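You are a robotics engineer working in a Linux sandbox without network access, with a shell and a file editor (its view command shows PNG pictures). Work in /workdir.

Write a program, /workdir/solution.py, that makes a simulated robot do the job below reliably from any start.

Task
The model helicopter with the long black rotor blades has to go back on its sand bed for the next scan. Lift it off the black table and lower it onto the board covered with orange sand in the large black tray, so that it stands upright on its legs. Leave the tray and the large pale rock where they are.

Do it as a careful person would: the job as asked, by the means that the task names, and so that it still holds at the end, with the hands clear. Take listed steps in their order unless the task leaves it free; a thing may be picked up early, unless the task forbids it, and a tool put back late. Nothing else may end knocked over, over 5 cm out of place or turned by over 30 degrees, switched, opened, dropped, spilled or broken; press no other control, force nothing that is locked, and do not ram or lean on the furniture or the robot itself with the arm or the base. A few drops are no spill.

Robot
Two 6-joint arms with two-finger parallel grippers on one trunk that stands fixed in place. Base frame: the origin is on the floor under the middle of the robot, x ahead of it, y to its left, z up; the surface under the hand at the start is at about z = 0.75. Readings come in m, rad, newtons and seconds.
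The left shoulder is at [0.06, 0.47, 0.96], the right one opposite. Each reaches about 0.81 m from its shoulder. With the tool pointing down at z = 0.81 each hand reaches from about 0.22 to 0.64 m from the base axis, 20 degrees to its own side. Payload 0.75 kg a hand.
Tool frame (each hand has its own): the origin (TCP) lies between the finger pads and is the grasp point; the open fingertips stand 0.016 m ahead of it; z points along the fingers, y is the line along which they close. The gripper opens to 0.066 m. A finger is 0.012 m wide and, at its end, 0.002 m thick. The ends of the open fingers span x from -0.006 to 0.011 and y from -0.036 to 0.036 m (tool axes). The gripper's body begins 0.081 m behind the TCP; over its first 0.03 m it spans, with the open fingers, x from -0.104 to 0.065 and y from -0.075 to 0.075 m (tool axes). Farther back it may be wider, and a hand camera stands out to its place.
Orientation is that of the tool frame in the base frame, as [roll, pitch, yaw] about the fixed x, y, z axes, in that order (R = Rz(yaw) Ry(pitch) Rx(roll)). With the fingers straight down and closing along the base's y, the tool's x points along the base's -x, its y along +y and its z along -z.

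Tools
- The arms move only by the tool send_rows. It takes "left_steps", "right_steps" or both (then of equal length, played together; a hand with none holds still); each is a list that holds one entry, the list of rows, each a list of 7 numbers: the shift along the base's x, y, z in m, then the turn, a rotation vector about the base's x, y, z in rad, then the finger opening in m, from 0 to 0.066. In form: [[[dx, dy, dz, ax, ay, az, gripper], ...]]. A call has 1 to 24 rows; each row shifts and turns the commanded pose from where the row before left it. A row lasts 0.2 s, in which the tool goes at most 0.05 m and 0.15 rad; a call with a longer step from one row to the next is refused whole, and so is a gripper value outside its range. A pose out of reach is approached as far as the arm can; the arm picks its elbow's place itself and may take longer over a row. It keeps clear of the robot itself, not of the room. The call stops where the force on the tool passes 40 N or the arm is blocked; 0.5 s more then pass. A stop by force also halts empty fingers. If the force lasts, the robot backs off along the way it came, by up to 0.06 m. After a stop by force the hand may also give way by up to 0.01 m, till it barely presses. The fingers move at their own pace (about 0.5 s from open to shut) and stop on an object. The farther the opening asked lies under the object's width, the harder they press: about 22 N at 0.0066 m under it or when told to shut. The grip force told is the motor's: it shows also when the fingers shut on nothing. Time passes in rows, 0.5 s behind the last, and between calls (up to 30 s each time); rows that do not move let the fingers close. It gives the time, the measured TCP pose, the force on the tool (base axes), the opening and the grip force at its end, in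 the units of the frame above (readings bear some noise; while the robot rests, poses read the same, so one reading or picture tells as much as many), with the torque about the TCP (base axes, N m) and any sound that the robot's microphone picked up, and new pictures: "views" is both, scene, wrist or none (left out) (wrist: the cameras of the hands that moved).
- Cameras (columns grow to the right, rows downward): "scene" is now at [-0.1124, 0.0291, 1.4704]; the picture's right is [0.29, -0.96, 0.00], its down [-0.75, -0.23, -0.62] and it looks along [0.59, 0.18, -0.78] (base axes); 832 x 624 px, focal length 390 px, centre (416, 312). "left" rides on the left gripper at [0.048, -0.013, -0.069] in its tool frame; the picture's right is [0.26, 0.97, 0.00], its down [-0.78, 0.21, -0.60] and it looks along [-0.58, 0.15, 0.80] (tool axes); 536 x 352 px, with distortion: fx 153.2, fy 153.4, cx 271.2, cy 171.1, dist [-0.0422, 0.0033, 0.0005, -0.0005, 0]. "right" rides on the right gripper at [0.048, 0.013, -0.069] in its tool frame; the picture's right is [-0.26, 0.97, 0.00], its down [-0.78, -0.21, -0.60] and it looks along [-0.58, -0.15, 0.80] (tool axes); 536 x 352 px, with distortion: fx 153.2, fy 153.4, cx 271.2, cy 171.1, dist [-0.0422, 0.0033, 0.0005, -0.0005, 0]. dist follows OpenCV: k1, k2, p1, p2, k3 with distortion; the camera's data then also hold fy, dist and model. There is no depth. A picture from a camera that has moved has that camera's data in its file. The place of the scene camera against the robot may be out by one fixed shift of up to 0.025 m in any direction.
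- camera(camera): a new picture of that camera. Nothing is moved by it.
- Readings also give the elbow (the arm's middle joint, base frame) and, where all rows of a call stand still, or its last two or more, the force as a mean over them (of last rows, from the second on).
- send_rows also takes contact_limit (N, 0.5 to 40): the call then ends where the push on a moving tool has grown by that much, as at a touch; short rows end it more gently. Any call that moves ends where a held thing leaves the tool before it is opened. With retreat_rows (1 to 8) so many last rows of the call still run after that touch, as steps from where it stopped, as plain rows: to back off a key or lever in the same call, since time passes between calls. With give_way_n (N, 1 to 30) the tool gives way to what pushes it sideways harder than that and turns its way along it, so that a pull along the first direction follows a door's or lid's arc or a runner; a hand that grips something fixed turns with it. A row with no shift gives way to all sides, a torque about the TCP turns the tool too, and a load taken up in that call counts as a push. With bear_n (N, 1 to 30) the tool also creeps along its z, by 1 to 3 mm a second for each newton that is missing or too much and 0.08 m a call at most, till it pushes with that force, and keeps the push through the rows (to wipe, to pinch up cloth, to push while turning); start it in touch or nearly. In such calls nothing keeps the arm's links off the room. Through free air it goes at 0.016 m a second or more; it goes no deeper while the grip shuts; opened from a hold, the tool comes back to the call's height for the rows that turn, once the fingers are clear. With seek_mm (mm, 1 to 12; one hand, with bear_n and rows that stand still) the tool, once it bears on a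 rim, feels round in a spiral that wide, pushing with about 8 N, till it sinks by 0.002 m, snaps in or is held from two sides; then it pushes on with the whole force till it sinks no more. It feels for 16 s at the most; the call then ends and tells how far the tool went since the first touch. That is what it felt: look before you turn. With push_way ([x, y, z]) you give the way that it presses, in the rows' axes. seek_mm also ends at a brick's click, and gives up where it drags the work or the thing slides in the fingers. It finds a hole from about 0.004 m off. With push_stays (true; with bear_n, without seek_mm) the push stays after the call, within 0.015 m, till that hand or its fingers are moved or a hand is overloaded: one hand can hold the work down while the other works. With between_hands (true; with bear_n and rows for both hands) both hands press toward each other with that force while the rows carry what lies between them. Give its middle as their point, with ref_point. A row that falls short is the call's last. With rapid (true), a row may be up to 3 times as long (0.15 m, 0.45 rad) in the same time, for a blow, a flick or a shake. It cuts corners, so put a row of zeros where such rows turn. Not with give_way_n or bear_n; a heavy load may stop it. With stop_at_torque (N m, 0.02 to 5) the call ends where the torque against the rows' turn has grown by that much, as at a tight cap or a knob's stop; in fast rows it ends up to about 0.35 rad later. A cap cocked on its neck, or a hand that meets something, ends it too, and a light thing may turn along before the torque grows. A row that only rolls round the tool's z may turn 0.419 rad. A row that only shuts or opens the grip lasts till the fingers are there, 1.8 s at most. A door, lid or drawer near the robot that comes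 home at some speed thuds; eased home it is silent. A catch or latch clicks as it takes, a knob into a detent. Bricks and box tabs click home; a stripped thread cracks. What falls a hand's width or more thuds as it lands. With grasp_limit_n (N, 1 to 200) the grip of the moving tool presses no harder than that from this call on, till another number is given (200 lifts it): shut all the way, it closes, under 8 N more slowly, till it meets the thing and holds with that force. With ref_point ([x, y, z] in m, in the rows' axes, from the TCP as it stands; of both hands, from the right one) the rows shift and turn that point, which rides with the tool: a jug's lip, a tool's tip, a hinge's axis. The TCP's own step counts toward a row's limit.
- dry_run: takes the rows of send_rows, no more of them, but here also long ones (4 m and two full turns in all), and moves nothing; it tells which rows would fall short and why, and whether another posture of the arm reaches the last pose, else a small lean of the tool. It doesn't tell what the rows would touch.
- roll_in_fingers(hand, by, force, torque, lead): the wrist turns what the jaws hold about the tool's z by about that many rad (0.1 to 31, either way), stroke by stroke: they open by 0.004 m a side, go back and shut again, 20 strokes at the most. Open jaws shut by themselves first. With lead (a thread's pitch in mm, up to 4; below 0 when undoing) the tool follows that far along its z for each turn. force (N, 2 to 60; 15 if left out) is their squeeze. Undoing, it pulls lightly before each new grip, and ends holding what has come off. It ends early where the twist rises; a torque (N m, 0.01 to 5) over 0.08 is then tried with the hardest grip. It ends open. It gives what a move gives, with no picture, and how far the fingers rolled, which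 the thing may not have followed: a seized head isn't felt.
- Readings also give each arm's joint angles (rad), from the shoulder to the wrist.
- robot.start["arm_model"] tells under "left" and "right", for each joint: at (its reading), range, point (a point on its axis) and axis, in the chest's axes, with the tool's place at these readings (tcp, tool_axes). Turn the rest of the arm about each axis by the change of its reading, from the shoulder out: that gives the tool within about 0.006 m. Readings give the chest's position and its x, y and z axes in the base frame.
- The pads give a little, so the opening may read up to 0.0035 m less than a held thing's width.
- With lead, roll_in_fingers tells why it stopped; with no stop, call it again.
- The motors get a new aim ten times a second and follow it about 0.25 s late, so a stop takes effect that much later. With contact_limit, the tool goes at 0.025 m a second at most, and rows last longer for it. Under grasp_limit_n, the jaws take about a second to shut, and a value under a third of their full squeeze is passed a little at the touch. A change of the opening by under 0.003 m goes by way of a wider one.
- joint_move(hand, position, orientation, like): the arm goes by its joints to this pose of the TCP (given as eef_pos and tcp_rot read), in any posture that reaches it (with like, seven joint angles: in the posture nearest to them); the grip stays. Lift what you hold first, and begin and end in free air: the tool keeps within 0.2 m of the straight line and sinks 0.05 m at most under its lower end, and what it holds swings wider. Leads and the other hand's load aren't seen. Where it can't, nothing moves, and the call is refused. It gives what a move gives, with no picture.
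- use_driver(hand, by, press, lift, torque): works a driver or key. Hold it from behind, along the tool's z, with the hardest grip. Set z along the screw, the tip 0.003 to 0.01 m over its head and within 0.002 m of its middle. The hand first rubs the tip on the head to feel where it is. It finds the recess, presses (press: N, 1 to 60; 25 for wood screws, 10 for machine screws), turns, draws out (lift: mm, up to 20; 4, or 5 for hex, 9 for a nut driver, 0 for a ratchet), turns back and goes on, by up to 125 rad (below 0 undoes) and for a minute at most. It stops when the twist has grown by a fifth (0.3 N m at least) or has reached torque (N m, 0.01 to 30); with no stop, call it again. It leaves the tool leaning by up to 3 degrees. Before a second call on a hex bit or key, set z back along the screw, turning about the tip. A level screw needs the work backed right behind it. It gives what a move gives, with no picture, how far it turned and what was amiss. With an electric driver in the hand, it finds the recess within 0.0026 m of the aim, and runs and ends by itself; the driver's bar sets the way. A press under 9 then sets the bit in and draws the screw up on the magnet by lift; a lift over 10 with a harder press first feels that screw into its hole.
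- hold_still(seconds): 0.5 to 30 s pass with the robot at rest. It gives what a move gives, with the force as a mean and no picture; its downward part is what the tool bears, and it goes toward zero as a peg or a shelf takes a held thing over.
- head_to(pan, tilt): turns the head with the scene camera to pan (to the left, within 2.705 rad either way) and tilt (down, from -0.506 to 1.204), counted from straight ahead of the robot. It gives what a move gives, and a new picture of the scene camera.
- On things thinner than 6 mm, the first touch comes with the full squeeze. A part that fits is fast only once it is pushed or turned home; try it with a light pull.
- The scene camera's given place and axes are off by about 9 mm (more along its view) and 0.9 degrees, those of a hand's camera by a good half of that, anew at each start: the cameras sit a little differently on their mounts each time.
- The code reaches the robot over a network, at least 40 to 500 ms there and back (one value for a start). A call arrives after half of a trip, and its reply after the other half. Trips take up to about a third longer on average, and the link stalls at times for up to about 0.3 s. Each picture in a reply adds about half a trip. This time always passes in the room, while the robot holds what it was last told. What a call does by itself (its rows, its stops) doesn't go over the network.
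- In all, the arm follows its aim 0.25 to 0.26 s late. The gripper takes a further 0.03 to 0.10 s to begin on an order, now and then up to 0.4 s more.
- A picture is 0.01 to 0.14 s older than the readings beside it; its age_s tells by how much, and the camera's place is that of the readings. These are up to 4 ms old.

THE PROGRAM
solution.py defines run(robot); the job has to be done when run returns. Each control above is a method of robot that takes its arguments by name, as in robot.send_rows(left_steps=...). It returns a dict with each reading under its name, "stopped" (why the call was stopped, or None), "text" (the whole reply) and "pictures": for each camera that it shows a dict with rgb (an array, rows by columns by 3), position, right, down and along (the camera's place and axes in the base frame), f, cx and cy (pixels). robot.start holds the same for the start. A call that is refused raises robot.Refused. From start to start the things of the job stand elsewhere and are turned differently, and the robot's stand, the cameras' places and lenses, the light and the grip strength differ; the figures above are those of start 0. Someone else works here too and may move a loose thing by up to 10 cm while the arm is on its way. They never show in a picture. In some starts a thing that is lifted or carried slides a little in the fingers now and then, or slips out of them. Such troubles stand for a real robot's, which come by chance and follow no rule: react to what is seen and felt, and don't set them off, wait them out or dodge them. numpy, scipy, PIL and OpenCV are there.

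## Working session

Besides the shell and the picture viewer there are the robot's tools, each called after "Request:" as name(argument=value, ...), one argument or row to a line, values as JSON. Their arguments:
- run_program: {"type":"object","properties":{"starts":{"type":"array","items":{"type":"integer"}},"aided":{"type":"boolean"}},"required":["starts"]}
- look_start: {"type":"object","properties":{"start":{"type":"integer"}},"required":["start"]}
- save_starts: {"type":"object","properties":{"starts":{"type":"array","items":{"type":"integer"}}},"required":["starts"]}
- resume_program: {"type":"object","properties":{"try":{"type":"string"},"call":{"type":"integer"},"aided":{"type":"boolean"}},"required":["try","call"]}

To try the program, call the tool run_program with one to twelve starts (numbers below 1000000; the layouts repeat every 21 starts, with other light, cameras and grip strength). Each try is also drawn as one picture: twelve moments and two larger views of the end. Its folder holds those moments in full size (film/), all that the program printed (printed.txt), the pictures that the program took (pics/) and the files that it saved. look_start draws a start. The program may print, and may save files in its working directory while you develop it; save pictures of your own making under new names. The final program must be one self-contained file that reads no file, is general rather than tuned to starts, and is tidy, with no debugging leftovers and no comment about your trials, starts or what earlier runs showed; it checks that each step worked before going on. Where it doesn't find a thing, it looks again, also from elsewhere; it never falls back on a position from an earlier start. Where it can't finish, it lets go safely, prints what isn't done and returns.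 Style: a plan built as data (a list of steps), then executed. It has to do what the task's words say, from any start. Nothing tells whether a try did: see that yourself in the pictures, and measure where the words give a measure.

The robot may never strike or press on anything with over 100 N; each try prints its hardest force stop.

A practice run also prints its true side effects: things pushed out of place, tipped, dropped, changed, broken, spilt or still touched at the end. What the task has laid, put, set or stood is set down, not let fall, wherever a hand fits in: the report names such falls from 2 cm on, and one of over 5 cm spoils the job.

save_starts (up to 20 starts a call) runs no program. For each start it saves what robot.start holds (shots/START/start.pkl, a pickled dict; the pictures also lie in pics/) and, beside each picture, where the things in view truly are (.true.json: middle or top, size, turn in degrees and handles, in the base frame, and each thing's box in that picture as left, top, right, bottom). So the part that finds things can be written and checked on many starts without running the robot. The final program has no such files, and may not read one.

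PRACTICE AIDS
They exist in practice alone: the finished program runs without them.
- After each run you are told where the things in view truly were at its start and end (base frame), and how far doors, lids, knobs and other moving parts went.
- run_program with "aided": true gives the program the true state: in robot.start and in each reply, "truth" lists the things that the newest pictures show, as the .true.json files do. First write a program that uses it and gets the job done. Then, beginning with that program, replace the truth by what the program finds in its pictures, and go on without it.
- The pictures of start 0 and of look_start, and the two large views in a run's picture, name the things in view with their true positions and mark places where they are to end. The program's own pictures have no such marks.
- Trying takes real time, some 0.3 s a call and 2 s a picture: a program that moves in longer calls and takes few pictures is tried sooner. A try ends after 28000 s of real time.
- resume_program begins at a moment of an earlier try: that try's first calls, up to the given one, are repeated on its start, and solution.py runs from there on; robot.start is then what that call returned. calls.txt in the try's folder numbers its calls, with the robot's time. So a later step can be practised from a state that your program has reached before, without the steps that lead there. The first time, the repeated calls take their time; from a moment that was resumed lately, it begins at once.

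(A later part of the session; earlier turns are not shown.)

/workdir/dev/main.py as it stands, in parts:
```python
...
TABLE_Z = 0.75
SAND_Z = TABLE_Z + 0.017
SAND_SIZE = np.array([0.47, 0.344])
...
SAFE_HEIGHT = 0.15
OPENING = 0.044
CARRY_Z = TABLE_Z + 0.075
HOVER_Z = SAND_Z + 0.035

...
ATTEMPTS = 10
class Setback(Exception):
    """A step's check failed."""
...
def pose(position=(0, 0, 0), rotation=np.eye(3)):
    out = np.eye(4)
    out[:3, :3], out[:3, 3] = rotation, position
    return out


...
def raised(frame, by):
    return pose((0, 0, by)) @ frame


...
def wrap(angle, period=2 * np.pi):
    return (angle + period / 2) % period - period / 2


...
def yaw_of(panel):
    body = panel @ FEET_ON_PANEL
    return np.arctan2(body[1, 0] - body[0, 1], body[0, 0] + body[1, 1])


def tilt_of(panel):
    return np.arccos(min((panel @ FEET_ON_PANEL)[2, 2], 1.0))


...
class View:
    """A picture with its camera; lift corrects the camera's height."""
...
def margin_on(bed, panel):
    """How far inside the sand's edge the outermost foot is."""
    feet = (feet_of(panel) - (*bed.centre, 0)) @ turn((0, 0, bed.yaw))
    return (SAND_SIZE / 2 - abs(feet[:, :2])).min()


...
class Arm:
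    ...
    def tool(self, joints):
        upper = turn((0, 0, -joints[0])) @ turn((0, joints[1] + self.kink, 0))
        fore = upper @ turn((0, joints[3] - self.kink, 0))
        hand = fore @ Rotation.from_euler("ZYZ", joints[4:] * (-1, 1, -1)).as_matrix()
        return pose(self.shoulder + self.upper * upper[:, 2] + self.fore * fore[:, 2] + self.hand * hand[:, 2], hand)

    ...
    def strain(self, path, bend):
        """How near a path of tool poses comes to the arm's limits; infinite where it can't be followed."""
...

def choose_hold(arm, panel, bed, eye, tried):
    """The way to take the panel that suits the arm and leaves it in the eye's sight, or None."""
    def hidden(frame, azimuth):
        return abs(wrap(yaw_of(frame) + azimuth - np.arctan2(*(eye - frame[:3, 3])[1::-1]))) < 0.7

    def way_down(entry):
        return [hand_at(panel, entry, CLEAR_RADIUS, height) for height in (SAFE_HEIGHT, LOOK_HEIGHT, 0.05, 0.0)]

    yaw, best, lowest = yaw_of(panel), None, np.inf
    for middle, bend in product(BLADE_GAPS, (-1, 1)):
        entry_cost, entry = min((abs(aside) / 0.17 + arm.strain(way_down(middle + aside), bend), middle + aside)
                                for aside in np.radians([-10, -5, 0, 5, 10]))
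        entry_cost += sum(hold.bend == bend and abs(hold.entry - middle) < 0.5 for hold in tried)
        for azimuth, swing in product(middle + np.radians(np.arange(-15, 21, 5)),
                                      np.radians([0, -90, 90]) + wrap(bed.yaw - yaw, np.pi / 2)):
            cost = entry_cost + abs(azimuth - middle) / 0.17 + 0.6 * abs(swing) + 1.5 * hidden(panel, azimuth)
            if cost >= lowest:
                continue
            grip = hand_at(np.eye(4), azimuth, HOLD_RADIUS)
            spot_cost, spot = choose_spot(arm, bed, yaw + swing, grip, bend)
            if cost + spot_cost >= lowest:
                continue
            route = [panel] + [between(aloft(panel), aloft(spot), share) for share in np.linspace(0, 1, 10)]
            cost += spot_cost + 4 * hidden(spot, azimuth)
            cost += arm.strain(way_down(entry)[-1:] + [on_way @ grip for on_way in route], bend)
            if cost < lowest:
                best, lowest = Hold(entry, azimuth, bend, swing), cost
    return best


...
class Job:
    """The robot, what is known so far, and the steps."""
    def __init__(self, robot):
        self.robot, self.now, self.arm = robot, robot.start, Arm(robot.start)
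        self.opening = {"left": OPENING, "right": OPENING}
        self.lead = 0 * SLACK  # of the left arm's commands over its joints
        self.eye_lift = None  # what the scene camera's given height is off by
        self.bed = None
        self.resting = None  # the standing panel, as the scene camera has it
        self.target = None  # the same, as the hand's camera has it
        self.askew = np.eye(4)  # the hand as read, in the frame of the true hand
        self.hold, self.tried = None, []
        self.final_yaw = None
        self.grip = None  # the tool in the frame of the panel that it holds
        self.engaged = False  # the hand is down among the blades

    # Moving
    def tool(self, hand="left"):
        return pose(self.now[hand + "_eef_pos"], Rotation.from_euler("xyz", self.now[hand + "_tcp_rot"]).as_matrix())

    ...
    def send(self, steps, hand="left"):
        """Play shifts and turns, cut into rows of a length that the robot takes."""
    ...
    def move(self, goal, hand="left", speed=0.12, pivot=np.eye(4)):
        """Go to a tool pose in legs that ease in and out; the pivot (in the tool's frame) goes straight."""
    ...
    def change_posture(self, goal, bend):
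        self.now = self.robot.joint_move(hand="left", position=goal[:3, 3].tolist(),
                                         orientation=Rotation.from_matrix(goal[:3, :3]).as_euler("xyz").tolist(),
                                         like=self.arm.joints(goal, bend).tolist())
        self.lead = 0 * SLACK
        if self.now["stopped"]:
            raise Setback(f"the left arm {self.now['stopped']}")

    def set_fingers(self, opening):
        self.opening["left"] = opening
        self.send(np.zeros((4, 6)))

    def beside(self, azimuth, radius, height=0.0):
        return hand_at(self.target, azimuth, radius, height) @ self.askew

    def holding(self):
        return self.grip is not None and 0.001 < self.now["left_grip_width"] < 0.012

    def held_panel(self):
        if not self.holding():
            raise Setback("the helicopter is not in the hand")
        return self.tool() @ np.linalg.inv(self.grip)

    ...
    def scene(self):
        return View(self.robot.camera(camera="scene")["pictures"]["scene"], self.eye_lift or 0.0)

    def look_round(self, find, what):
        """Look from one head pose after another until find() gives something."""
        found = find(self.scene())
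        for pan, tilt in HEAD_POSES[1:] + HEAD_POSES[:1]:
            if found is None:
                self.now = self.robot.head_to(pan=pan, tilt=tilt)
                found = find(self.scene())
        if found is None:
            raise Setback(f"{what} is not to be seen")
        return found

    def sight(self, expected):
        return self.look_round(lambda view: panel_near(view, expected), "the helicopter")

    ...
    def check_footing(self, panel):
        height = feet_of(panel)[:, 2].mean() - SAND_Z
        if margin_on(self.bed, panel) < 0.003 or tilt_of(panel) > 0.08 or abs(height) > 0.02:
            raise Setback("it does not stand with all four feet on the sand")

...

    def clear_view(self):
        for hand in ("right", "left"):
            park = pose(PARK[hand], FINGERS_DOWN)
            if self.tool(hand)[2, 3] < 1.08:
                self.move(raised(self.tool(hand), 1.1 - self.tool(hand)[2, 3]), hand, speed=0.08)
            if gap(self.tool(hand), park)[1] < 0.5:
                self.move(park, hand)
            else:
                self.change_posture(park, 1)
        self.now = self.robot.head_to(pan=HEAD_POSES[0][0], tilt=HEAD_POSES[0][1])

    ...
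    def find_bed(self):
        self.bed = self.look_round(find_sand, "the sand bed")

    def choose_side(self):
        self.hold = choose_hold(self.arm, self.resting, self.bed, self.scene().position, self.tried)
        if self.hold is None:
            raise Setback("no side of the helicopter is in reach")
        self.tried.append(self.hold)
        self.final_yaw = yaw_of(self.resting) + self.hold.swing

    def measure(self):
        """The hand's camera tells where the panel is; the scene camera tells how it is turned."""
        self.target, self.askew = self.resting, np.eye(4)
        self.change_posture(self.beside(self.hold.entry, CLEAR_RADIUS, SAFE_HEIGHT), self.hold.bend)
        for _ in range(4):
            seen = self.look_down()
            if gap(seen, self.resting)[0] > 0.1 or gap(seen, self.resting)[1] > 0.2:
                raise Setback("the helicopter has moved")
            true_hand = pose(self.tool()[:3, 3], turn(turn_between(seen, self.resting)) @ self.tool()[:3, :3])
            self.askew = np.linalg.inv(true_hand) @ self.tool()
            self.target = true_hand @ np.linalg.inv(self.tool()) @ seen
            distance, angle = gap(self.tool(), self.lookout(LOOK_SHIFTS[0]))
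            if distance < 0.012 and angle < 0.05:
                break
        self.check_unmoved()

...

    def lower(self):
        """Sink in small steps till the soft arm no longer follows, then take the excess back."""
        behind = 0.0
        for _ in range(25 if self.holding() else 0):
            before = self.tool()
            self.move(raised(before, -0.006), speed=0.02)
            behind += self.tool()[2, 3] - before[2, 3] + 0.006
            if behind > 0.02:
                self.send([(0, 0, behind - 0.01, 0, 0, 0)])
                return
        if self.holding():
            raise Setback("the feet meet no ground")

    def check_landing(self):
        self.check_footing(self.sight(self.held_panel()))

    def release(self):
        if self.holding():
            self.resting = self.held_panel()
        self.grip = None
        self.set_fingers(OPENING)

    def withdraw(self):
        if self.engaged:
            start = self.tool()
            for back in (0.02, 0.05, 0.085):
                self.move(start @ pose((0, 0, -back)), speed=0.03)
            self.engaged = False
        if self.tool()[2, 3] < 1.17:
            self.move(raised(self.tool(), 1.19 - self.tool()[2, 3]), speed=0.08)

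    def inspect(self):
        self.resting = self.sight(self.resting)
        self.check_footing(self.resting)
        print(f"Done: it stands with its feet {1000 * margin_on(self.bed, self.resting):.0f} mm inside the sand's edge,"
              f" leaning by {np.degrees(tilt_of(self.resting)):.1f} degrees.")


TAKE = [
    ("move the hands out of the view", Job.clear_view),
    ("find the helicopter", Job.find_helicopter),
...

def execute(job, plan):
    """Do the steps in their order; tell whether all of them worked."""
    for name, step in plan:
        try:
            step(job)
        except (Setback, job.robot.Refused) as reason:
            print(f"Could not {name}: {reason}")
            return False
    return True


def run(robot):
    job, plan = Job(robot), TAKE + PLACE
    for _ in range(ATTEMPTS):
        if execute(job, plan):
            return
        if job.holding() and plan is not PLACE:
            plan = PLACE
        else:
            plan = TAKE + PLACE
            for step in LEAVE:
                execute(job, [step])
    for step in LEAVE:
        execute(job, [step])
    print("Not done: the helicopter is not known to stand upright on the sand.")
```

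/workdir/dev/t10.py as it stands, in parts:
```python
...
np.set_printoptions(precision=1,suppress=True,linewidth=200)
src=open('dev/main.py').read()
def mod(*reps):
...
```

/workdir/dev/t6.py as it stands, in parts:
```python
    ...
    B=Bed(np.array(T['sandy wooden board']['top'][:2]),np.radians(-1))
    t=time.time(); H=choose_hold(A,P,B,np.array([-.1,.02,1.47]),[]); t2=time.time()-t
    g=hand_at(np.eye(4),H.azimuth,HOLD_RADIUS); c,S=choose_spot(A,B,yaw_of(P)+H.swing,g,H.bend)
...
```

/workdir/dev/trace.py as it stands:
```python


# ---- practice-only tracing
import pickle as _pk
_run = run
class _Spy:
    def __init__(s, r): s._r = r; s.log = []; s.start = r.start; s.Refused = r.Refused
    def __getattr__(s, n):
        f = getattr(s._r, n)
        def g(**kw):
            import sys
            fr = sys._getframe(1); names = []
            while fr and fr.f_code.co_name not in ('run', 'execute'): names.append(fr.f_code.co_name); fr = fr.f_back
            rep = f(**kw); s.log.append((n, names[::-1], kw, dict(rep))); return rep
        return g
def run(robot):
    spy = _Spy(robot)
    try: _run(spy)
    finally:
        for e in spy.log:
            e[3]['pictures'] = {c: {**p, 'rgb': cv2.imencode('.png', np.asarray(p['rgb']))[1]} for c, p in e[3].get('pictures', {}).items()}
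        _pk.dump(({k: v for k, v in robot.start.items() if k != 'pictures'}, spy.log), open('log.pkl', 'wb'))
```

View /workdir/pics/m.png

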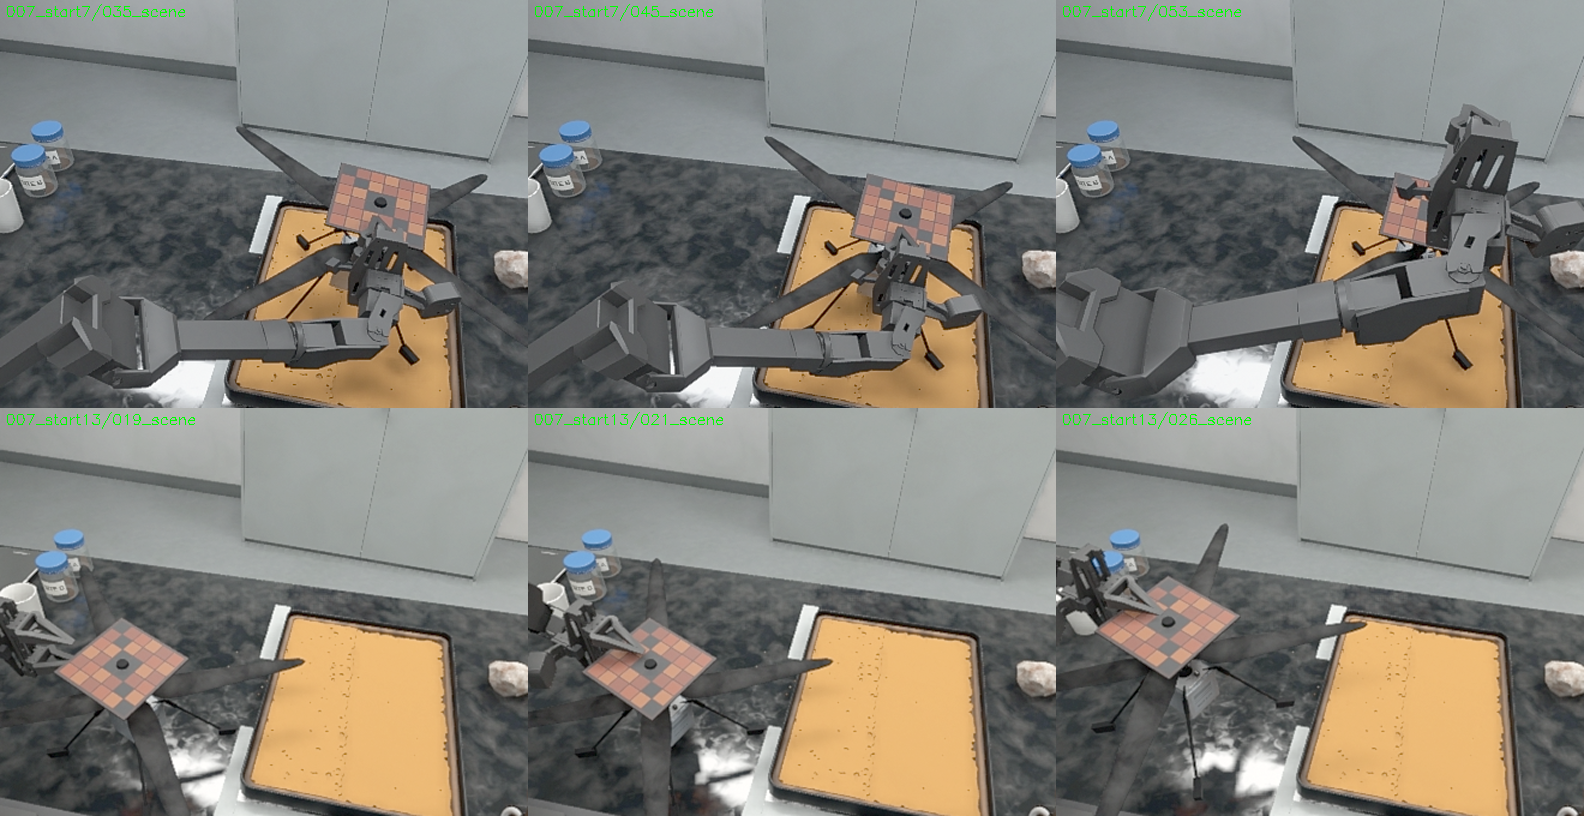

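```bash
cd /workdir; python - <<'EOF'
s=open('dev/main.py').read()
def rep(a,b):
    global s
    assert s.count(a)==1,(s.count(a),a)
    s=s.replace(a,b)
rep('SAND_Z = TABLE_Z + 0.017','SAND_Z = TABLE_Z + 0.023')
rep('OPENING = 0.044\nCARRY_Z = TABLE_Z + 0.075\n','ENTRY_HEIGHT = 0.002\nOPENING = 0.038\nRELEASE_OPENING = 0.03\nCARRY_Z = TABLE_Z + 0.08\n')
rep('''def choose_hold(arm, panel, bed, eye, tried):
    """The way to take the panel that suits the arm and leaves it in the eye's sight, or None."""
    def hidden(frame, azimuth):
        return abs(wrap(yaw_of(frame) + azimuth - np.arctan2(*(eye - frame[:3, 3])[1::-1]))) < 0.7

''','''def choose_hold(arm, panel, bed, tried):
    """The way to take the panel that suits the arm best from there to the sand, or None."""
''')
rep(' + 0.6 * abs(swing) + 1.5 * hidden(panel, azimuth)',' + abs(swing)')
rep('''            cost += spot_cost + 4 * hidden(spot, azimuth)
            cost += arm.strain(''','''            cost += spot_cost + arm.strain(''')
rep('self.bed, self.scene().position, self.tried)','self.bed, self.tried)')
rep('def beside(self, azimuth, radius, height=0.0):','def beside(self, azimuth, radius, height=ENTRY_HEIGHT):')
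rep('abs(height) > 0.02','abs(height) > 0.017')
rep('''        self.engaged = False  # the hand is down among the blades
''','''        self.engaged = False  # the fingers are about the panel
        self.set_down = False  # it was let go standing on the sand
''')
a=s.index('    def lower(self):'); b=s.index('def execute(')
s=s[:a]+'''    def lower(self):
        """Sink in small steps till the soft arm no longer follows, then take the excess back."""
        behind, limit = 0.0, 0.04
        for _ in range(25 if self.holding() else 0):
            before = self.tool()
            self.move(raised(before, -0.006), speed=0.02)
            sunk = before[2, 3] - self.tool()[2, 3]
            behind, limit = (0.0, 0.016) if sunk > 0.0045 else (behind + 0.006 - sunk, limit)
            if behind > limit:
                self.send([(0, 0, min(behind, 0.025) - 0.008, 0, 0, 0)])
                return
        if self.holding():
            raise Setback("the feet meet no ground")

    def check_landing(self):
        self.resting = self.sight(self.held_panel())
        self.check_footing(self.resting)
        self.set_down = True

    def release(self):
        self.grip = None
        self.set_fingers(RELEASE_OPENING)
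        if self.now["left_grip_width"] < RELEASE_OPENING - 0.005:
            raise Setback("the fingers do not open")

    def withdraw(self):
        """Back off the panel, rise out of the blades, and draw the arm in."""
        if self.engaged:
            start = self.tool()
            for back in (0.02, 0.05, 0.085):
                self.move(start @ pose((0, ENTRY_HEIGHT, -back)), speed=0.03)
            self.engaged = False
        self.move(raised(self.tool(), max(1.11 - self.tool()[2, 3], 0.0)), speed=0.06)
        wrist = self.arm.wrist(self.tool())[:2]
        inward = wrist * min(0.42 / np.linalg.norm(wrist) - 1, 0.0)
        self.move(pose((*inward, max(1.18 - self.tool()[2, 3], 0.0))) @ self.tool(), speed=0.08)

    def inspect(self):
        self.set_down = False
        panel = self.sight(self.resting)
        self.find_bed()
        self.check_footing(panel)
        print(f"Done: it stands with its feet {1000 * margin_on(self.bed, panel):.0f} mm inside the sand's edge,"
              f" leaning by {np.degrees(tilt_of(panel)):.1f} degrees.")


TAKE = [
    ("move the hands out of the view", Job.clear_view),
    ("find the helicopter", Job.find_helicopter),
    ("find the sand bed", Job.find_bed),
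    ("choose the side to take it from", Job.choose_side),
    ("measure its panel against the hand", Job.measure),
    ("sink between the blades", Job.sink),
    ("pinch the panel", Job.pinch),
]
PLACE = [
    ("lift it", Job.lift),
    ("carry it over the tray", Job.carry),
    ("square it to the sand", Job.aim),
    ("lower it onto the sand", Job.lower),
    ("check where its feet are", Job.check_landing),
]
FINISH = [
    ("let go", Job.release),
    ("draw the hand clear", Job.withdraw),
    ("park the hands", Job.clear_view),
    ("check that it stands on the sand", Job.inspect),
]
LEAVE = [
    ("bring it over level ground", Job.go_back),
    ("set it down", Job.lower),
    ("let go", Job.release),
    ("draw the hand clear", Job.withdraw),
]


'''+s[b:]
a=s.index('def run(robot):')
s=s[:a]+'''def run(robot):
    job, plan = Job(robot), TAKE + PLACE + FINISH
    for _ in range(ATTEMPTS):
        if execute(job, plan):
            return
        if job.set_down:
            plan = FINISH
        elif job.holding() and plan != PLACE + FINISH:
            plan = PLACE + FINISH
        else:
            plan = LEAVE + TAKE + PLACE + FINISH
    for step in LEAVE:
        execute(job, [step])
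    print("Not done: the helicopter is not known to stand upright on the sand.")
'''
rep('''    def check_landing(self):
        self.resting = self.sight(self.held_panel())
        self.check_footing(self.resting)
        self.set_down = True
''','''    def check_landing(self):
        panel = self.sight(self.held_panel())
        self.check_footing(panel)
        self.resting, self.set_down = panel, True
''')
rep('''    def clear_view(self):
        for hand''','''    def clear_view(self):
        self.opening["left"] = OPENING
        for hand''')
rep('''        self.target, self.askew = self.resting, np.eye(4)
        self.change_posture(''','''        self.target, self.askew = self.resting, np.eye(4)
        self.change_posture(''')
rep('''            if found is None:
                self.now = self.robot.head_to(pan=pan, tilt=tilt)
                found = find(self.scene())''','''            if found is None:
                self.now = self.robot.head_to(pan=pan, tilt=tilt)
                found = find(View(self.now["pictures"]["scene"], self.eye_lift or 0.0))''')
open('dev/main.py','w').write(s)
for f in ('dev/t6.py','dev/t9.py'):
    t=open(f).read().replace("np.array([-.1,.02,1.47]),",""); open(f,'w').write(t)
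EOF
python dev/t6.py | cut -c1-95; cat dev/main.py dev/trace.py > solution.py
```

```text
[ 0.3  0.2  0.   1.1 -1.  -0.6  0.4]
0 0.4 entry 200 az 210 base 78 1 swing 41 off [-0.015  0.   ] skew 0 d 0.532 rho 0.453 [-0.245 
2 0.7 entry 280 az 295 base -154 -1 swing -92 off [-0.015  0.   ] skew 0 d 0.555 rho 0.270 [ 1.
4 0.3 entry 185 az 200 base 168 -1 swing -59 off [-0.03   0.011] skew 3 d 0.559 rho 0.217 [ 0.1
5 0.1 entry 10 az 10 base 126 1 swing -27 off [0. 0.] skew 0 d 0.546 rho 0.296 [-0.432  0.394  
6 0.2 entry 190 az 205 base 137 -1 swing -23 off [0. 0.] skew 0 d 0.551 rho 0.365 [-0.451  0.33
7 0.3 entry 270 az 280 base 169 -1 swing -70 off [ 0. -0.] skew 0 d 0.536 rho 0.184 [-0.134 -0.
8 0.3 entry 0 az 5 base 127 1 swing -33 off [0. 0.] skew 0 d 0.562 rho 0.203 [-0.619  0.236  0.
9 0.2 entry 10 az 20 base 127 1 swing -18 off [0. 0.] skew 0 d 0.560 rho 0.348 [-0.405  0.482  
10 0.2 entry 200 az 195 base 111 -1 swing -7 off [0. 0.] skew 0 d 0.544 rho 0.306 [-0.596  0.18
11 0.3 entry 280 az 290 base 110 1 swing -1 off [ 0. -0.] skew 0 d 0.548 rho 0.388 [-0.338  0.4
12 0.2 entry 280 az 280 base 101 1 swing -2 off [0. 0.] skew 0 d 0.526 rho 0.362 [-0.347  0.345
13 0.1 entry 290 az 285 base 82 1 swing 22 off [ 0. -0.] skew 0 d 0.521 rho 0.372 [-0.525  0.38
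14 0.1 entry 110 az 105 base 86 1 swing 18 off [0. 0.] skew 0 d 0.550 rho 0.380 [-0.382  0.51  
15 0.1 entry 10 az 10 base 142 -1 swing -43 off [0. 0.] skew 0 d 0.546 rho 0.242 [-0.235  0.312
17 0.3 entry 280 az 285 base 99 1 swing 5 off [ 0. -0.] skew 0 d 0.521 rho 0.376 [-0.469  0.377
18 0.2 entry 280 az 285 base 109 1 swing -5 off [ 0. -0.] skew 0 d 0.521 rho 0.326 [-0.416  0.2
19 0.4 entry 180 az 190 base 138 -1 swing -39 off [-0.015  0.01 ] skew 3 d 0.560 rho 0.214 [-0.
```

Request:
run_program(
  starts=[6,9,10,11,12,14,15,19],
  aided=true,
)

```text
start 6: the program ran to its end; ended at 88 s after 52 calls; force stops 0; side effects: none; picture: runs/008_start6/film.png
truly, at the start (base frame, m): model helicopter middle [0.534, 0.371, 0.869], turned -68.0 degrees; sandy wooden board top [0.557, -0.094, 0.767], turned -91.0 degrees; tape strip middle [0.28, 0.024, 0.75], turned -90.0 degrees; lens flap middle [0.299, -0.341, 0.9], turned to 170.0 degrees (shut 0.0, open 170.0); upper rotor middle [0.544, 0.368, 0.927], turned to 0.0 degrees (shut 0.0, open 360.0); lower rotor middle [0.54, 0.369, 0.897], turned to -0.0 degrees (shut 0.0, open 360.0); tape strip middle [0.363, 0.117, 0.75], turned 0.0 degrees; wooden board middle [0.557, -0.094, 0.768], turned -91.0 degrees; black tray middle [0.557, -0.094, 0.772], turned -91.0 degrees; zoom ring middle [0.308, -0.39, 0.8], turned to 0.0 degrees (shut 0.0, open 70.0); shutter button middle [0.35, -0.425, 0.839], slid to -0.0 (shut 0.0, open 0.002); battery lid middle [0.382, -0.43, 0.827], turned to -0.0 degrees (shut 0.0, open 110.0); battery lid latch middle [0.404, -0.419, 0.806], slid to 0.0 (shut 0.0, open 0.014); camera middle [0.326, -0.412, 0.804], turned -170.0 degrees; camera power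 switch middle [0.358, -0.461, 0.843], slid to 0.0 (shut 0.0, open 0.01); mode dial middle [0.28, -0.462, 0.844], turned to 0.0 degrees (shut 0.0, open 120.0)
truly, at the end (base frame, m): model helicopter middle [0.559, -0.097, 0.893], turned -90.0 degrees; sandy wooden board top [0.557, -0.094, 0.767], turned -91.0 degrees; lens flap middle [0.299, -0.341, 0.9], turned to 170.0 degrees (shut 0.0, open 170.0); mode dial middle [0.28, -0.462, 0.844], turned to 0.0 degrees (shut 0.0, open 120.0); camera power switch middle [0.358, -0.461, 0.843], slid to 0.0 (shut 0.0, open 0.01); shutter button middle [0.35, -0.425, 0.839], slid to -0.0 (shut 0.0, open 0.002); battery lid middle [0.382, -0.43, 0.827], turned to -0.0 degrees (shut 0.0, open 110.0); camera middle [0.326, -0.412, 0.804], turned -170.0 degrees; zoom ring middle [0.308, -0.39, 0.8], turned to 0.0 degrees (shut 0.0, open 70.0); battery lid latch middle [0.404, -0.419, 0.806], slid to 0.0 (shut 0.0, open 0.014)
truly, parts that move: lens flap turns from 0 (shut) to 170 (open) degrees: 170 at the start, 170 to 170 on the way, 170 at the end; upper rotor turns from 0 (shut) to 360 (open) degrees: 0 at the start, -0.6 to 0.1 on the way, -0.5 at the end; lower rotor turns from 0 (shut) to 360 (open) degrees: -0 at the start, -0.1 to 0.7 on the way, 0.6 at the end; zoom ring turns from 0 (shut) to 70 (open) degrees: 0 at the start, 0 to 0 on the way, 0 at the end; shutter button slides from 0 (shut) to 2 (open) mm: -0 at the start, -0 to -0 on the way, -0 at the end; battery lid turns from 0 (shut) to 110 (open) degrees: -0 at the start, -0 to -0 on the way, -0 at the end; battery lid latch slides from 0 (shut) to 14 (open) mm: 0 at the start, 0 to 0 on the way, 0 at the end; camera power switch slides from 0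 (shut) to 10 (open) mm: 0 at the start, 0 to 0 on the way, 0 at the end
Done: it stands with its feet 38 mm inside the sand's edge, leaning by 0.0 degrees.

start 9: the program ran to its end; ended at 109 s after 53 calls; force stops 0; side effects: none; picture: runs/008_start9/film.png
truly, at the start (base frame, m): model helicopter middle [0.536, 0.323, 0.869], turned 107.0 degrees; sandy wooden board top [0.607, -0.094, 0.767], turned -91.0 degrees; upper rotor middle [0.526, 0.327, 0.927], turned to 0.0 degrees (shut 0.0, open 360.0); lower rotor middle [0.53, 0.325, 0.897], turned to -0.0 degrees (shut 0.0, open 360.0); lens flap middle [0.349, -0.341, 0.9], turned to 170.0 degrees (shut 0.0, open 170.0); tape strip middle [0.329, 0.025, 0.75], turned -90.0 degrees; tape strip middle [0.413, 0.117, 0.75], turned 0.0 degrees; wooden board middle [0.607, -0.094, 0.768], turned -91.0 degrees; black tray middle [0.607, -0.094, 0.772], turned -91.0 degrees; zoom ring middle [0.358, -0.39, 0.8], turned to 0.0 degrees (shut 0.0, open 70.0); shutter button middle [0.4, -0.425, 0.839], slid to -0.0 (shut 0.0, open 0.002); battery lid middle [0.433, -0.43, 0.827], turned to -0.0 degrees (shut 0.0, open 110.0); camera middle [0.376, -0.412, 0.804], turned -170.0 degrees; battery lid latch middle [0.454, -0.419, 0.806], slid to 0.0 (shut 0.0, open 0.014); mode dial middle [0.33, -0.462, 0.844], turned to 0.0 degrees (shut 0.0, open 120.0); camera power switch middle [0.408, -0.46, 0.843], slid to 0.0 (shut 0.0, open 0.01)
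truly, at the end (base frame, m): model helicopter middle [0.605, -0.094, 0.892], turned 93.0 degrees; sandy wooden board top [0.607, -0.094, 0.767], turned -91.0 degrees; mode dial middle [0.33, -0.462, 0.844], turned to 0.0 degrees (shut 0.0, open 120.0); lens flap middle [0.349, -0.341, 0.9], turned to 170.0 degrees (shut 0.0, open 170.0); camera power switch middle [0.408, -0.46, 0.843], slid to 0.0 (shut 0.0, open 0.01); shutter button middle [0.4, -0.425, 0.839], slid to -0.0 (shut 0.0, open 0.002); battery lid middle [0.433, -0.43, 0.827], turned to -0.0 degrees (shut 0.0, open 110.0); camera middle [0.376, -0.412, 0.804], turned -170.0 degrees; zoom ring middle [0.358, -0.39, 0.8], turned to 0.0 degrees (shut 0.0, open 70.0)
truly, parts that move: upper rotor turns from 0 (shut) to 360 (open) degrees: 0 at the start, -1.9 to 0 on the way, -1.6 at the end; lower rotor turns from 0 (shut) to 360 (open) degrees: -0 at the start, -0 to 1.9 on the way, 1.6 at the end; lens flap turns from 0 (shut) to 170 (open) degrees: 170 at the start, 170 to 170 on the way, 170 at the end; zoom ring turns from 0 (shut) to 70 (open) degrees: 0 at the start, 0 to 0 on the way, 0 at the end; shutter button slides from 0 (shut) to 2 (open) mm: -0 at the start, -0 to -0 on the way, -0 at the end; battery lid turns from 0 (shut) to 110 (open) degrees: -0 at the start, -0 to -0 on the way, -0 at the end; battery lid latch slides from 0 (shut) to 14 (open) mm: 0 at the start, 0 to 0 on the way, 0 at the end; mode dial turns from 0 (shut) to 120 (open) degrees: 0 at the start, 0 to 0 on the way, 0 at the end
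Done: it stands with its feet 32 mm inside the sand's edge, leaning by 0.6 degrees.

start 10: the program ran to its end; ended at 100 s after 52 calls; force stops 0; side effects: none; picture: runs/008_start10/film.png
truly, at the start (base frame, m): model helicopter middle [0.432, 0.373, 0.869], turned -84.0 degrees; sandy wooden board top [0.557, -0.044, 0.767], turned -91.0 degrees; upper rotor middle [0.441, 0.367, 0.927], turned to 0.0 degrees (shut 0.0, open 360.0); lower rotor middle [0.438, 0.369, 0.897], turned to -0.0 degrees (shut 0.0, open 360.0); camera power switch middle [0.358, -0.41, 0.843], slid to 0.0 (shut 0.0, open 0.01); shutter button middle [0.35, -0.375, 0.839], slid to -0.0 (shut 0.0, open 0.002); battery lid middle [0.383, -0.38, 0.827], turned to -0.0 degrees (shut 0.0, open 110.0); mode dial middle [0.28, -0.412, 0.844], turned to 0.0 degrees (shut 0.0, open 120.0); lens flap middle [0.299, -0.291, 0.9], turned to 170.0 degrees (shut 0.0, open 170.0); battery lid latch middle [0.404, -0.369, 0.806], slid to 0.0 (shut 0.0, open 0.014); camera middle [0.326, -0.362, 0.804], turned -170.0 degrees; zoom ring middle [0.308, -0.34, 0.8], turned to 0.0 degrees (shut 0.0, open 70.0); tape strip middle [0.363, 0.167, 0.75], turned 0.0 degrees; large rock middle [0.7, -0.373, 0.783], turned -90.0 degrees; tape strip middle [0.279, 0.075, 0.75], turned -90.0 degrees
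truly, at the end (base frame, m): model helicopter middle [0.554, -0.047, 0.892], turned -87.0 degrees; sandy wooden board top [0.557, -0.044, 0.767], turned -91.0 degrees; mode dial middle [0.28, -0.412, 0.844], turned to 0.0 degrees (shut 0.0, open 120.0); camera power switch middle [0.358, -0.41, 0.843], slid to 0.0 (shut 0.0, open 0.01); lens flap middle [0.299, -0.291, 0.9], turned to 170.0 degrees (shut 0.0, open 170.0); shutter button middle [0.35, -0.375, 0.839], slid to -0.0 (shut 0.0, open 0.002); battery lid middle [0.383, -0.38, 0.827], turned to -0.0 degrees (shut 0.0, open 110.0); camera middle [0.326, -0.362, 0.804], turned -170.0 degrees; zoom ring middle [0.308, -0.34, 0.8], turned to 0.0 degrees (shut 0.0, open 70.0)
truly, parts that move: upper rotor turns from 0 (shut) to 360 (open) degrees: 0 at the start, -0.7 to 1.7 on the way, 1.6 at the end; lower rotor turns from 0 (shut) to 360 (open) degrees: -0 at the start, -1.6 to 0.7 on the way, -1.5 at the end; camera power switch slides from 0 (shut) to 10 (open) mm: 0 at the start, 0 to 0 on the way, 0 at the end; shutter button slides from 0 (shut) to 2 (open) mm: -0 at the start, -0 to -0 on the way, -0 at the end; battery lid turns from 0 (shut) to 110 (open) degrees: -0 at the start, -0 to -0 on the way, -0 at the end; mode dial turns from 0 (shut) to 120 (open) degrees: 0 at the start, 0 to 0 on the way, 0 at the end; lens flap turns from 0 (shut) to 170 (open) degrees: 170 at the start, 170 to 170 on the way, 170 at the end; battery lid latch slides from 0 (shut) to 14 (open) mm: 0 at the start, 0 to 0 on the way, 0 at the end
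Done: it stands with its feet 31 mm inside the sand's edge, leaning by 0.9 degrees.

start 11: the program ran to its end; ended at 111 s after 55 calls; force stops 0; side effects: none; picture: runs/008_start11/film.png
truly, at the start (base frame, m): model helicopter middle [0.493, 0.307, 0.87], turned 180.0 degrees; sandy wooden board top [0.607, -0.044, 0.767], turned -91.0 degrees; upper rotor middle [0.486, 0.299, 0.928], turned to 0.0 degrees (shut 0.0, open 360.0); lower rotor middle [0.489, 0.302, 0.897], turned to -0.0 degrees (shut 0.0, open 360.0); lens flap middle [0.349, -0.291, 0.9], turned to 170.0 degrees (shut 0.0, open 170.0); tape strip middle [0.329, 0.075, 0.75], turned -90.0 degrees; tape strip middle [0.413, 0.167, 0.75], turned 0.0 degrees; zoom ring middle [0.358, -0.34, 0.8], turned to 0.0 degrees (shut 0.0, open 70.0); shutter button middle [0.4, -0.375, 0.839], slid to -0.0 (shut 0.0, open 0.002); wooden board middle [0.607, -0.044, 0.768], turned -91.0 degrees; black tray middle [0.607, -0.044, 0.772], turned -91.0 degrees; mode dial middle [0.33, -0.412, 0.844], turned to 0.0 degrees (shut 0.0, open 120.0); camera middle [0.376, -0.362, 0.804], turned -170.0 degrees; battery lid middle [0.433, -0.38, 0.827], turned to -0.0 degrees (shut 0.0, open 110.0)
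truly, at the end (base frame, m): model helicopter middle [0.623, -0.045, 0.892], turned 180.0 degrees; sandy wooden board top [0.607, -0.044, 0.767], turned -91.0 degrees; mode dial middle [0.33, -0.412, 0.844], turned to 0.0 degrees (shut 0.0, open 120.0); lens flap middle [0.349, -0.291, 0.9], turned to 170.0 degrees (shut 0.0, open 170.0); camera power switch middle [0.408, -0.41, 0.843], slid to 0.0 (shut 0.0, open 0.01); shutter button middle [0.4, -0.375, 0.839], slid to -0.0 (shut 0.0, open 0.002); battery lid middle [0.433, -0.38, 0.827], turned to -0.0 degrees (shut 0.0, open 110.0); camera middle [0.376, -0.362, 0.804], turned -170.0 degrees; zoom ring middle [0.358, -0.34, 0.8], turned to 0.0 degrees (shut 0.0, open 70.0)
truly, parts that move: upper rotor turns from 0 (shut) to 360 (open) degrees: 0 at the start, -0.9 to 0 on the way, -0.8 at the end; lower rotor turns from 0 (shut) to 360 (open) degrees: -0 at the start, -0 to 0.9 on the way, 0.8 at the end; lens flap turns from 0 (shut) to 170 (open) degrees: 170 at the start, 170 to 170 on the way, 170 at the end; zoom ring turns from 0 (shut) to 70 (open) degrees: 0 at the start, 0 to 0 on the way, 0 at the end; shutter button slides from 0 (shut) to 2 (open) mm: -0 at the start, -0 to -0 on the way, -0 at the end; mode dial turns from 0 (shut) to 120 (open) degrees: 0 at the start, 0 to 0 on the way, 0 at the end; battery lid turns from 0 (shut) to 110 (open) degrees: -0 at the start, -0 to -0 on the way, -0 at the end; camera power switch slides from 0 (shut) to 10 (open) mm: 0 at the start, 0 to 0 on the way, 0 at the end
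Done: it stands with its feet 39 mm inside the sand's edge, leaning by 0.3 degrees.

start 12: the program ran to its end; ended at 100 s after 53 calls; force stops 0; side effects: none; picture: runs/008_start12/film.png
truly, at the start (base frame, m): model helicopter middle [0.473, 0.303, 0.869], turned -179.0 degrees; sandy wooden board top [0.507, -0.094, 0.767], turned -91.0 degrees; upper rotor middle [0.466, 0.294, 0.927], turned to 0.0 degrees (shut 0.0, open 360.0); lower rotor middle [0.469, 0.298, 0.897], turned to -0.0 degrees (shut 0.0, open 360.0); tape strip middle [0.229, 0.025, 0.75], turned -90.0 degrees; tape strip middle [0.313, 0.117, 0.75], turned 0.0 degrees; lens flap middle [0.249, -0.341, 0.9], turned to 170.0 degrees (shut 0.0, open 170.0); wooden board middle [0.507, -0.094, 0.768], turned -91.0 degrees; black tray middle [0.507, -0.094, 0.772], turned -91.0 degrees; zoom ring middle [0.258, -0.39, 0.8], turned to 0.0 degrees (shut 0.0, open 70.0); shutter button middle [0.3, -0.425, 0.839], slid to -0.0 (shut 0.0, open 0.002)
truly, at the end (base frame, m): model helicopter middle [0.516, -0.096, 0.892], turned 180.0 degrees; sandy wooden board top [0.507, -0.094, 0.767], turned -91.0 degrees; lens flap middle [0.249, -0.341, 0.9], turned to 170.0 degrees (shut 0.0, open 170.0); camera power switch middle [0.308, -0.46, 0.843], slid to 0.0 (shut 0.0, open 0.01); mode dial middle [0.23, -0.462, 0.844], turned to 0.0 degrees (shut 0.0, open 120.0); shutter button middle [0.3, -0.425, 0.839], slid to -0.0 (shut 0.0, open 0.002); battery lid middle [0.333, -0.43, 0.827], turned to -0.0 degrees (shut 0.0, open 110.0); camera middle [0.276, -0.412, 0.804], turned -170.0 degrees; battery lid latch middle [0.354, -0.419, 0.806], slid to 0.0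 (shut 0.0, open 0.014); zoom ring middle [0.258, -0.39, 0.8], turned to 0.0 degrees (shut 0.0, open 70.0)
truly, parts that move: upper rotor turns from 0 (shut) to 360 (open) degrees: 0 at the start, -0.6 to 0 on the way, -0.4 at the end; lower rotor turns from 0 (shut) to 360 (open) degrees: -0 at the start, -0 to 0.6 on the way, 0.4 at the end; lens flap turns from 0 (shut) to 170 (open) degrees: 170 at the start, 170 to 170 on the way, 170 at the end; zoom ring turns from 0 (shut) to 70 (open) degrees: 0 at the start, 0 to 0 on the way, 0 at the end; shutter button slides from 0 (shut) to 2 (open) mm: -0 at the start, -0 to -0 on the way, -0 at the end; camera power switch slides from 0 (shut) to 10 (open) mm: 0 at the start, 0 to 0 on the way, 0 at the end; battery lid turns from 0 (shut) to 110 (open) degrees: -0 at the start, -0 to -0 on the way, -0 at the end; mode dial turns from 0 (shut) to 120 (open) degrees: 0 at the start, 0 to 0 on the way, 0 at the end
Done: it stands with its feet 40 mm inside the sand's edge, leaning by 0.7 degrees.

start 14: the program ran to its end; ended at 90 s after 50 calls; force stops 0; side effects: none; picture: runs/008_start14/film.png
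truly, at the start (base frame, m): model helicopter middle [0.403, 0.291, 0.869], turned -19.0 degrees; sandy wooden board top [0.557, -0.094, 0.767], turned -91.0 degrees; upper rotor middle [0.412, 0.297, 0.927], turned to 0.0 degrees (shut 0.0, open 360.0); lower rotor middle [0.409, 0.295, 0.897], turned to -0.0 degrees (shut 0.0, open 360.0); tape strip middle [0.279, 0.025, 0.75], turned -90.0 degrees; rotor switch middle [0.407, 0.317, 0.869], slid to 0.0 (shut 0.0, open 0.012); tape strip middle [0.363, 0.117, 0.75], turned 0.0 degrees; wooden board middle [0.557, -0.094, 0.768], turned -91.0 degrees; lens flap middle [0.299, -0.341, 0.9], turned to 170.0 degrees (shut 0.0, open 170.0); black tray middle [0.557, -0.094, 0.772], turned -91.0 degrees; zoom ring middle [0.308, -0.39, 0.8], turned to 0.0 degrees (shut 0.0, open 70.0); shutter button middle [0.35, -0.425, 0.839], slid to -0.0 (shut 0.0, open 0.002); battery lid middle [0.383, -0.43, 0.827], turned to -0.0 degrees (shut 0.0, open 110.0); battery lid latch middle [0.404, -0.419, 0.806], slid to 0.0 (shut 0.0, open 0.014)
truly, at the end (base frame, m): model helicopter middle [0.579, -0.099, 0.893], turned -1.0 degrees; sandy wooden board top [0.557, -0.094, 0.767], turned -91.0 degrees; lens flap middle [0.299, -0.341, 0.9], turned to 170.0 degrees (shut 0.0, open 170.0); mode dial middle [0.28, -0.462, 0.844], turned to 0.0 degrees (shut 0.0, open 120.0); camera power switch middle [0.358, -0.46, 0.843], slid to 0.0 (shut 0.0, open 0.01); shutter button middle [0.35, -0.425, 0.839], slid to -0.0 (shut 0.0, open 0.002); battery lid middle [0.383, -0.43, 0.827], turned to -0.0 degrees (shut 0.0, open 110.0); camera middle [0.326, -0.412, 0.804], turned -170.0 degrees; zoom ring middle [0.308, -0.39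, 0.8], turned to 0.0 degrees (shut 0.0, open 70.0); battery lid latch middle [0.404, -0.419, 0.806], slid to 0.0 (shut 0.0, open 0.014)
truly, parts that move: upper rotor turns from 0 (shut) to 360 (open) degrees: 0 at the start, 0 to 0.5 on the way, 0.4 at the end; lower rotor turns from 0 (shut) to 360 (open) degrees: -0 at the start, -0.6 to -0 on the way, -0.6 at the end; rotor switch slides from 0 (shut) to 12 (open) mm: 0 at the start, 0 to 0 on the way, 0 at the end; lens flap turns from 0 (shut) to 170 (open) degrees: 170 at the start, 170 to 170 on the way, 170 at the end; zoom ring turns from 0 (shut) to 70 (open) degrees: 0 at the start, 0 to 0 on the way, 0 at the end; shutter button slides from 0 (shut) to 2 (open) mm: -0 at the start, -0 to -0 on the way, -0 at the end; battery lid turns from 0 (shut) to 110 (open) degrees: -0 at the start, -0 to -0 on the way, -0 at the end; battery lid latch slides from 0 (shut) to 14 (open) mm: 0 at the start, 0 to 0 on the way, 0 at the end
Done: it stands with its feet 38 mm inside the sand's edge, leaning by 0.6 degrees.

start 15: the program ran to its end; ended at 118 s after 70 calls; force stops 0; side effects: none; picture: runs/008_start15/film.png
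truly, at the start (base frame, m): model helicopter middle [0.557, 0.335, 0.869], turned 132.0 degrees; sandy wooden board top [0.557, -0.094, 0.767], turned -91.0 degrees; upper rotor middle [0.546, 0.334, 0.927], turned to 0.0 degrees (shut 0.0, open 360.0); lower rotor middle [0.55, 0.335, 0.897], turned to -0.0 degrees (shut 0.0, open 360.0); tape strip middle [0.279, 0.025, 0.75], turned -90.0 degrees; tape strip middle [0.363, 0.117, 0.75], turned 0.0 degrees; lens flap middle [0.299, -0.341, 0.9], turned to 170.0 degrees (shut 0.0, open 170.0); wooden board middle [0.557, -0.094, 0.768], turned -91.0 degrees; black tray middle [0.557, -0.094, 0.772], turned -91.0 degrees; zoom ring middle [0.308, -0.39, 0.8], turned to 0.0 degrees (shut 0.0, open 70.0); shutter button middle [0.35, -0.425, 0.839], slid to -0.0 (shut 0.0, open 0.002); battery lid middle [0.383, -0.43, 0.827], turned to -0.0 degrees (shut 0.0, open 110.0); battery lid latch middle [0.404, -0.419, 0.806], slid to 0.0 (shut 0.0, open 0.014); camera middle [0.326, -0.412, 0.804], turned -170.0 degrees; camera power switch middle [0.358, -0.46, 0.843], slid to 0.0 (shut 0.0, open 0.01); mode dial middle [0.28, -0.462, 0.844], turned to 0.0 degrees (shut 0.0, open 120.0)
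truly, at the end (base frame, m): model helicopter middle [0.562, -0.095, 0.893], turned 89.0 degrees; sandy wooden board top [0.557, -0.094, 0.767], turned -91.0 degrees; lens flap middle [0.299, -0.341, 0.9], turned to 170.0 degrees (shut 0.0, open 170.0); mode dial middle [0.28, -0.462, 0.844], turned to 0.0 degrees (shut 0.0, open 120.0); camera power switch middle [0.358, -0.46, 0.843], slid to 0.0 (shut 0.0, open 0.01); shutter button middle [0.35, -0.425, 0.839], slid to -0.0 (shut 0.0, open 0.002); battery lid middle [0.383, -0.43, 0.827], turned to -0.0 degrees (shut 0.0, open 110.0); camera middle [0.326, -0.412, 0.804], turned -170.0 degrees; zoom ring middle [0.308, -0.39, 0.8], turned to 0.0 degrees (shut 0.0, open 70.0); battery lid latch middle [0.404, -0.419, 0.806], slid to 0.0 (shut 0.0, open 0.014)
truly, parts that move: upper rotor turns from 0 (shut) to 360 (open) degrees: 0 at the start, 0 to 30.7 on the way, 22.2 at the end; lower rotor turns from 0 (shut) to 360 (open) degrees: -0 at the start, -0 to 33.4 on the way, 24.6 at the end; lens flap turns from 0 (shut) to 170 (open) degrees: 170 at the start, 170 to 170 on the way, 170 at the end; zoom ring turns from 0 (shut) to 70 (open) degrees: 0 at the start, 0 to 0 on the way, 0 at the end; shutter button slides from 0 (shut) to 2 (open) mm: -0 at the start, -0 to -0 on the way, -0 at the end; battery lid turns from 0 (shut) to 110 (open) degrees: -0 at the start, -0 to -0 on the way, -0 at the end; battery lid latch slides from 0 (shut) to 14 (open) mm: 0 at the start, 0 to 0 on the way, 0 at the end; camera power switch slides from 0 (shut) to 10 (open) mm: 0 at the start, 0 to 0 on the way, 0 at the end
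Could not measure its panel against the hand: the helicopter has moved
Done: it stands with its feet 39 mm inside the sand's edge, leaning by 0.8 degrees.

start 19: the program ran to its end; ended at 286 s after 166 calls; force stops 3, the hardest at 40 N; side effects: none; picture: runs/008_start19/film.png
truly, at the start (base frame, m): model helicopter middle [0.422, 0.323, 0.869], turned -52.0 degrees; sandy wooden board top [0.557, -0.094, 0.767], turned -91.0 degrees; upper rotor middle [0.433, 0.323, 0.927], turned to 0.0 degrees (shut 0.0, open 360.0); lower rotor middle [0.429, 0.323, 0.897], turned to -0.0 degrees (shut 0.0, open 360.0); tape strip middle [0.28, 0.024, 0.75], turned -90.0 degrees; lens flap middle [0.299, -0.341, 0.9], turned to 170.0 degrees (shut 0.0, open 170.0); tape strip middle [0.363, 0.117, 0.75], turned 0.0 degrees; wooden board middle [0.557, -0.094, 0.768], turned -91.0 degrees; black tray middle [0.557, -0.094, 0.772], turned -91.0 degrees; zoom ring middle [0.308, -0.39, 0.8], turned to 0.0 degrees (shut 0.0, open 70.0); shutter button middle [0.35, -0.425, 0.839], slid to -0.0 (shut 0.0, open 0.002)
truly, at the end (base frame, m): model helicopter middle [0.552, -0.089, 0.891], turned 3.0 degrees; sandy wooden board top [0.557, -0.094, 0.767], turned -91.0 degrees; lens flap middle [0.299, -0.341, 0.9], turned to 170.0 degrees (shut 0.0, open 170.0); mode dial middle [0.28, -0.462, 0.844], turned to 0.0 degrees (shut 0.0, open 120.0); camera power switch middle [0.358, -0.461, 0.843], slid to 0.0 (shut 0.0, open 0.01); shutter button middle [0.35, -0.425, 0.839], slid to -0.0 (shut 0.0, open 0.002); battery lid middle [0.382, -0.43, 0.827], turned to -0.0 degrees (shut 0.0, open 110.0); camera middle [0.326, -0.412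, 0.804], turned -170.0 degrees; zoom ring middle [0.308, -0.39, 0.8], turned to 0.0 degrees (shut 0.0, open 70.0); battery lid latch middle [0.404, -0.419, 0.806], slid to 0.0 (shut 0.0, open 0.014)
truly, parts that move: upper rotor turns from 0 (shut) to 360 (open) degrees: 0 at the start, -0.5 to 25 on the way, 24.3 at the end; lower rotor turns from 0 (shut) to 360 (open) degrees: -0 at the start, -94.5 to 0.5 on the way, -93.8 at the end; lens flap turns from 0 (shut) to 170 (open) degrees: 170 at the start, 170 to 170 on the way, 170 at the end; zoom ring turns from 0 (shut) to 70 (open) degrees: 0 at the start, 0 to 0 on the way, 0 at the end; shutter button slides from 0 (shut) to 2 (open) mm: -0 at the start, -0 to -0 on the way, -0 at the end; mode dial turns from 0 (shut) to 120 (open) degrees: 0 at the start, 0 to 0 on the way, 0 at the end; camera power switch slides from 0 (shut) to 10 (open) mm: 0 at the start, 0 to 0 on the way, 0 at the end; battery lid turns from 0 (shut) to 110 (open) degrees: -0 at the start, -0 to -0 on the way, -0 at the end
Could not square it to the sand: the left hand stopped in row 5 (left hand): the force on the tool passed its limit at 40 N (the readings are from after the stop); the commanded pose is now the measured one
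Could not lift it: the left hand stopped in row 3 (left hand): the force on the tool passed its limit at 40 N (the readings are from after the stop); the commanded pose is now the measured one
Could not check that it stands on the sand: it does not stand with all four feet on the sand
Could not square it to the sand: the left hand stopped in row 5 (left hand): the force on the tool passed its limit at 40 N (the readings are from after the stop); the commanded pose is now the measured one
Done: it stands with its feet 29 mm inside the sand's edge, leaning by 0.7 degrees.
```

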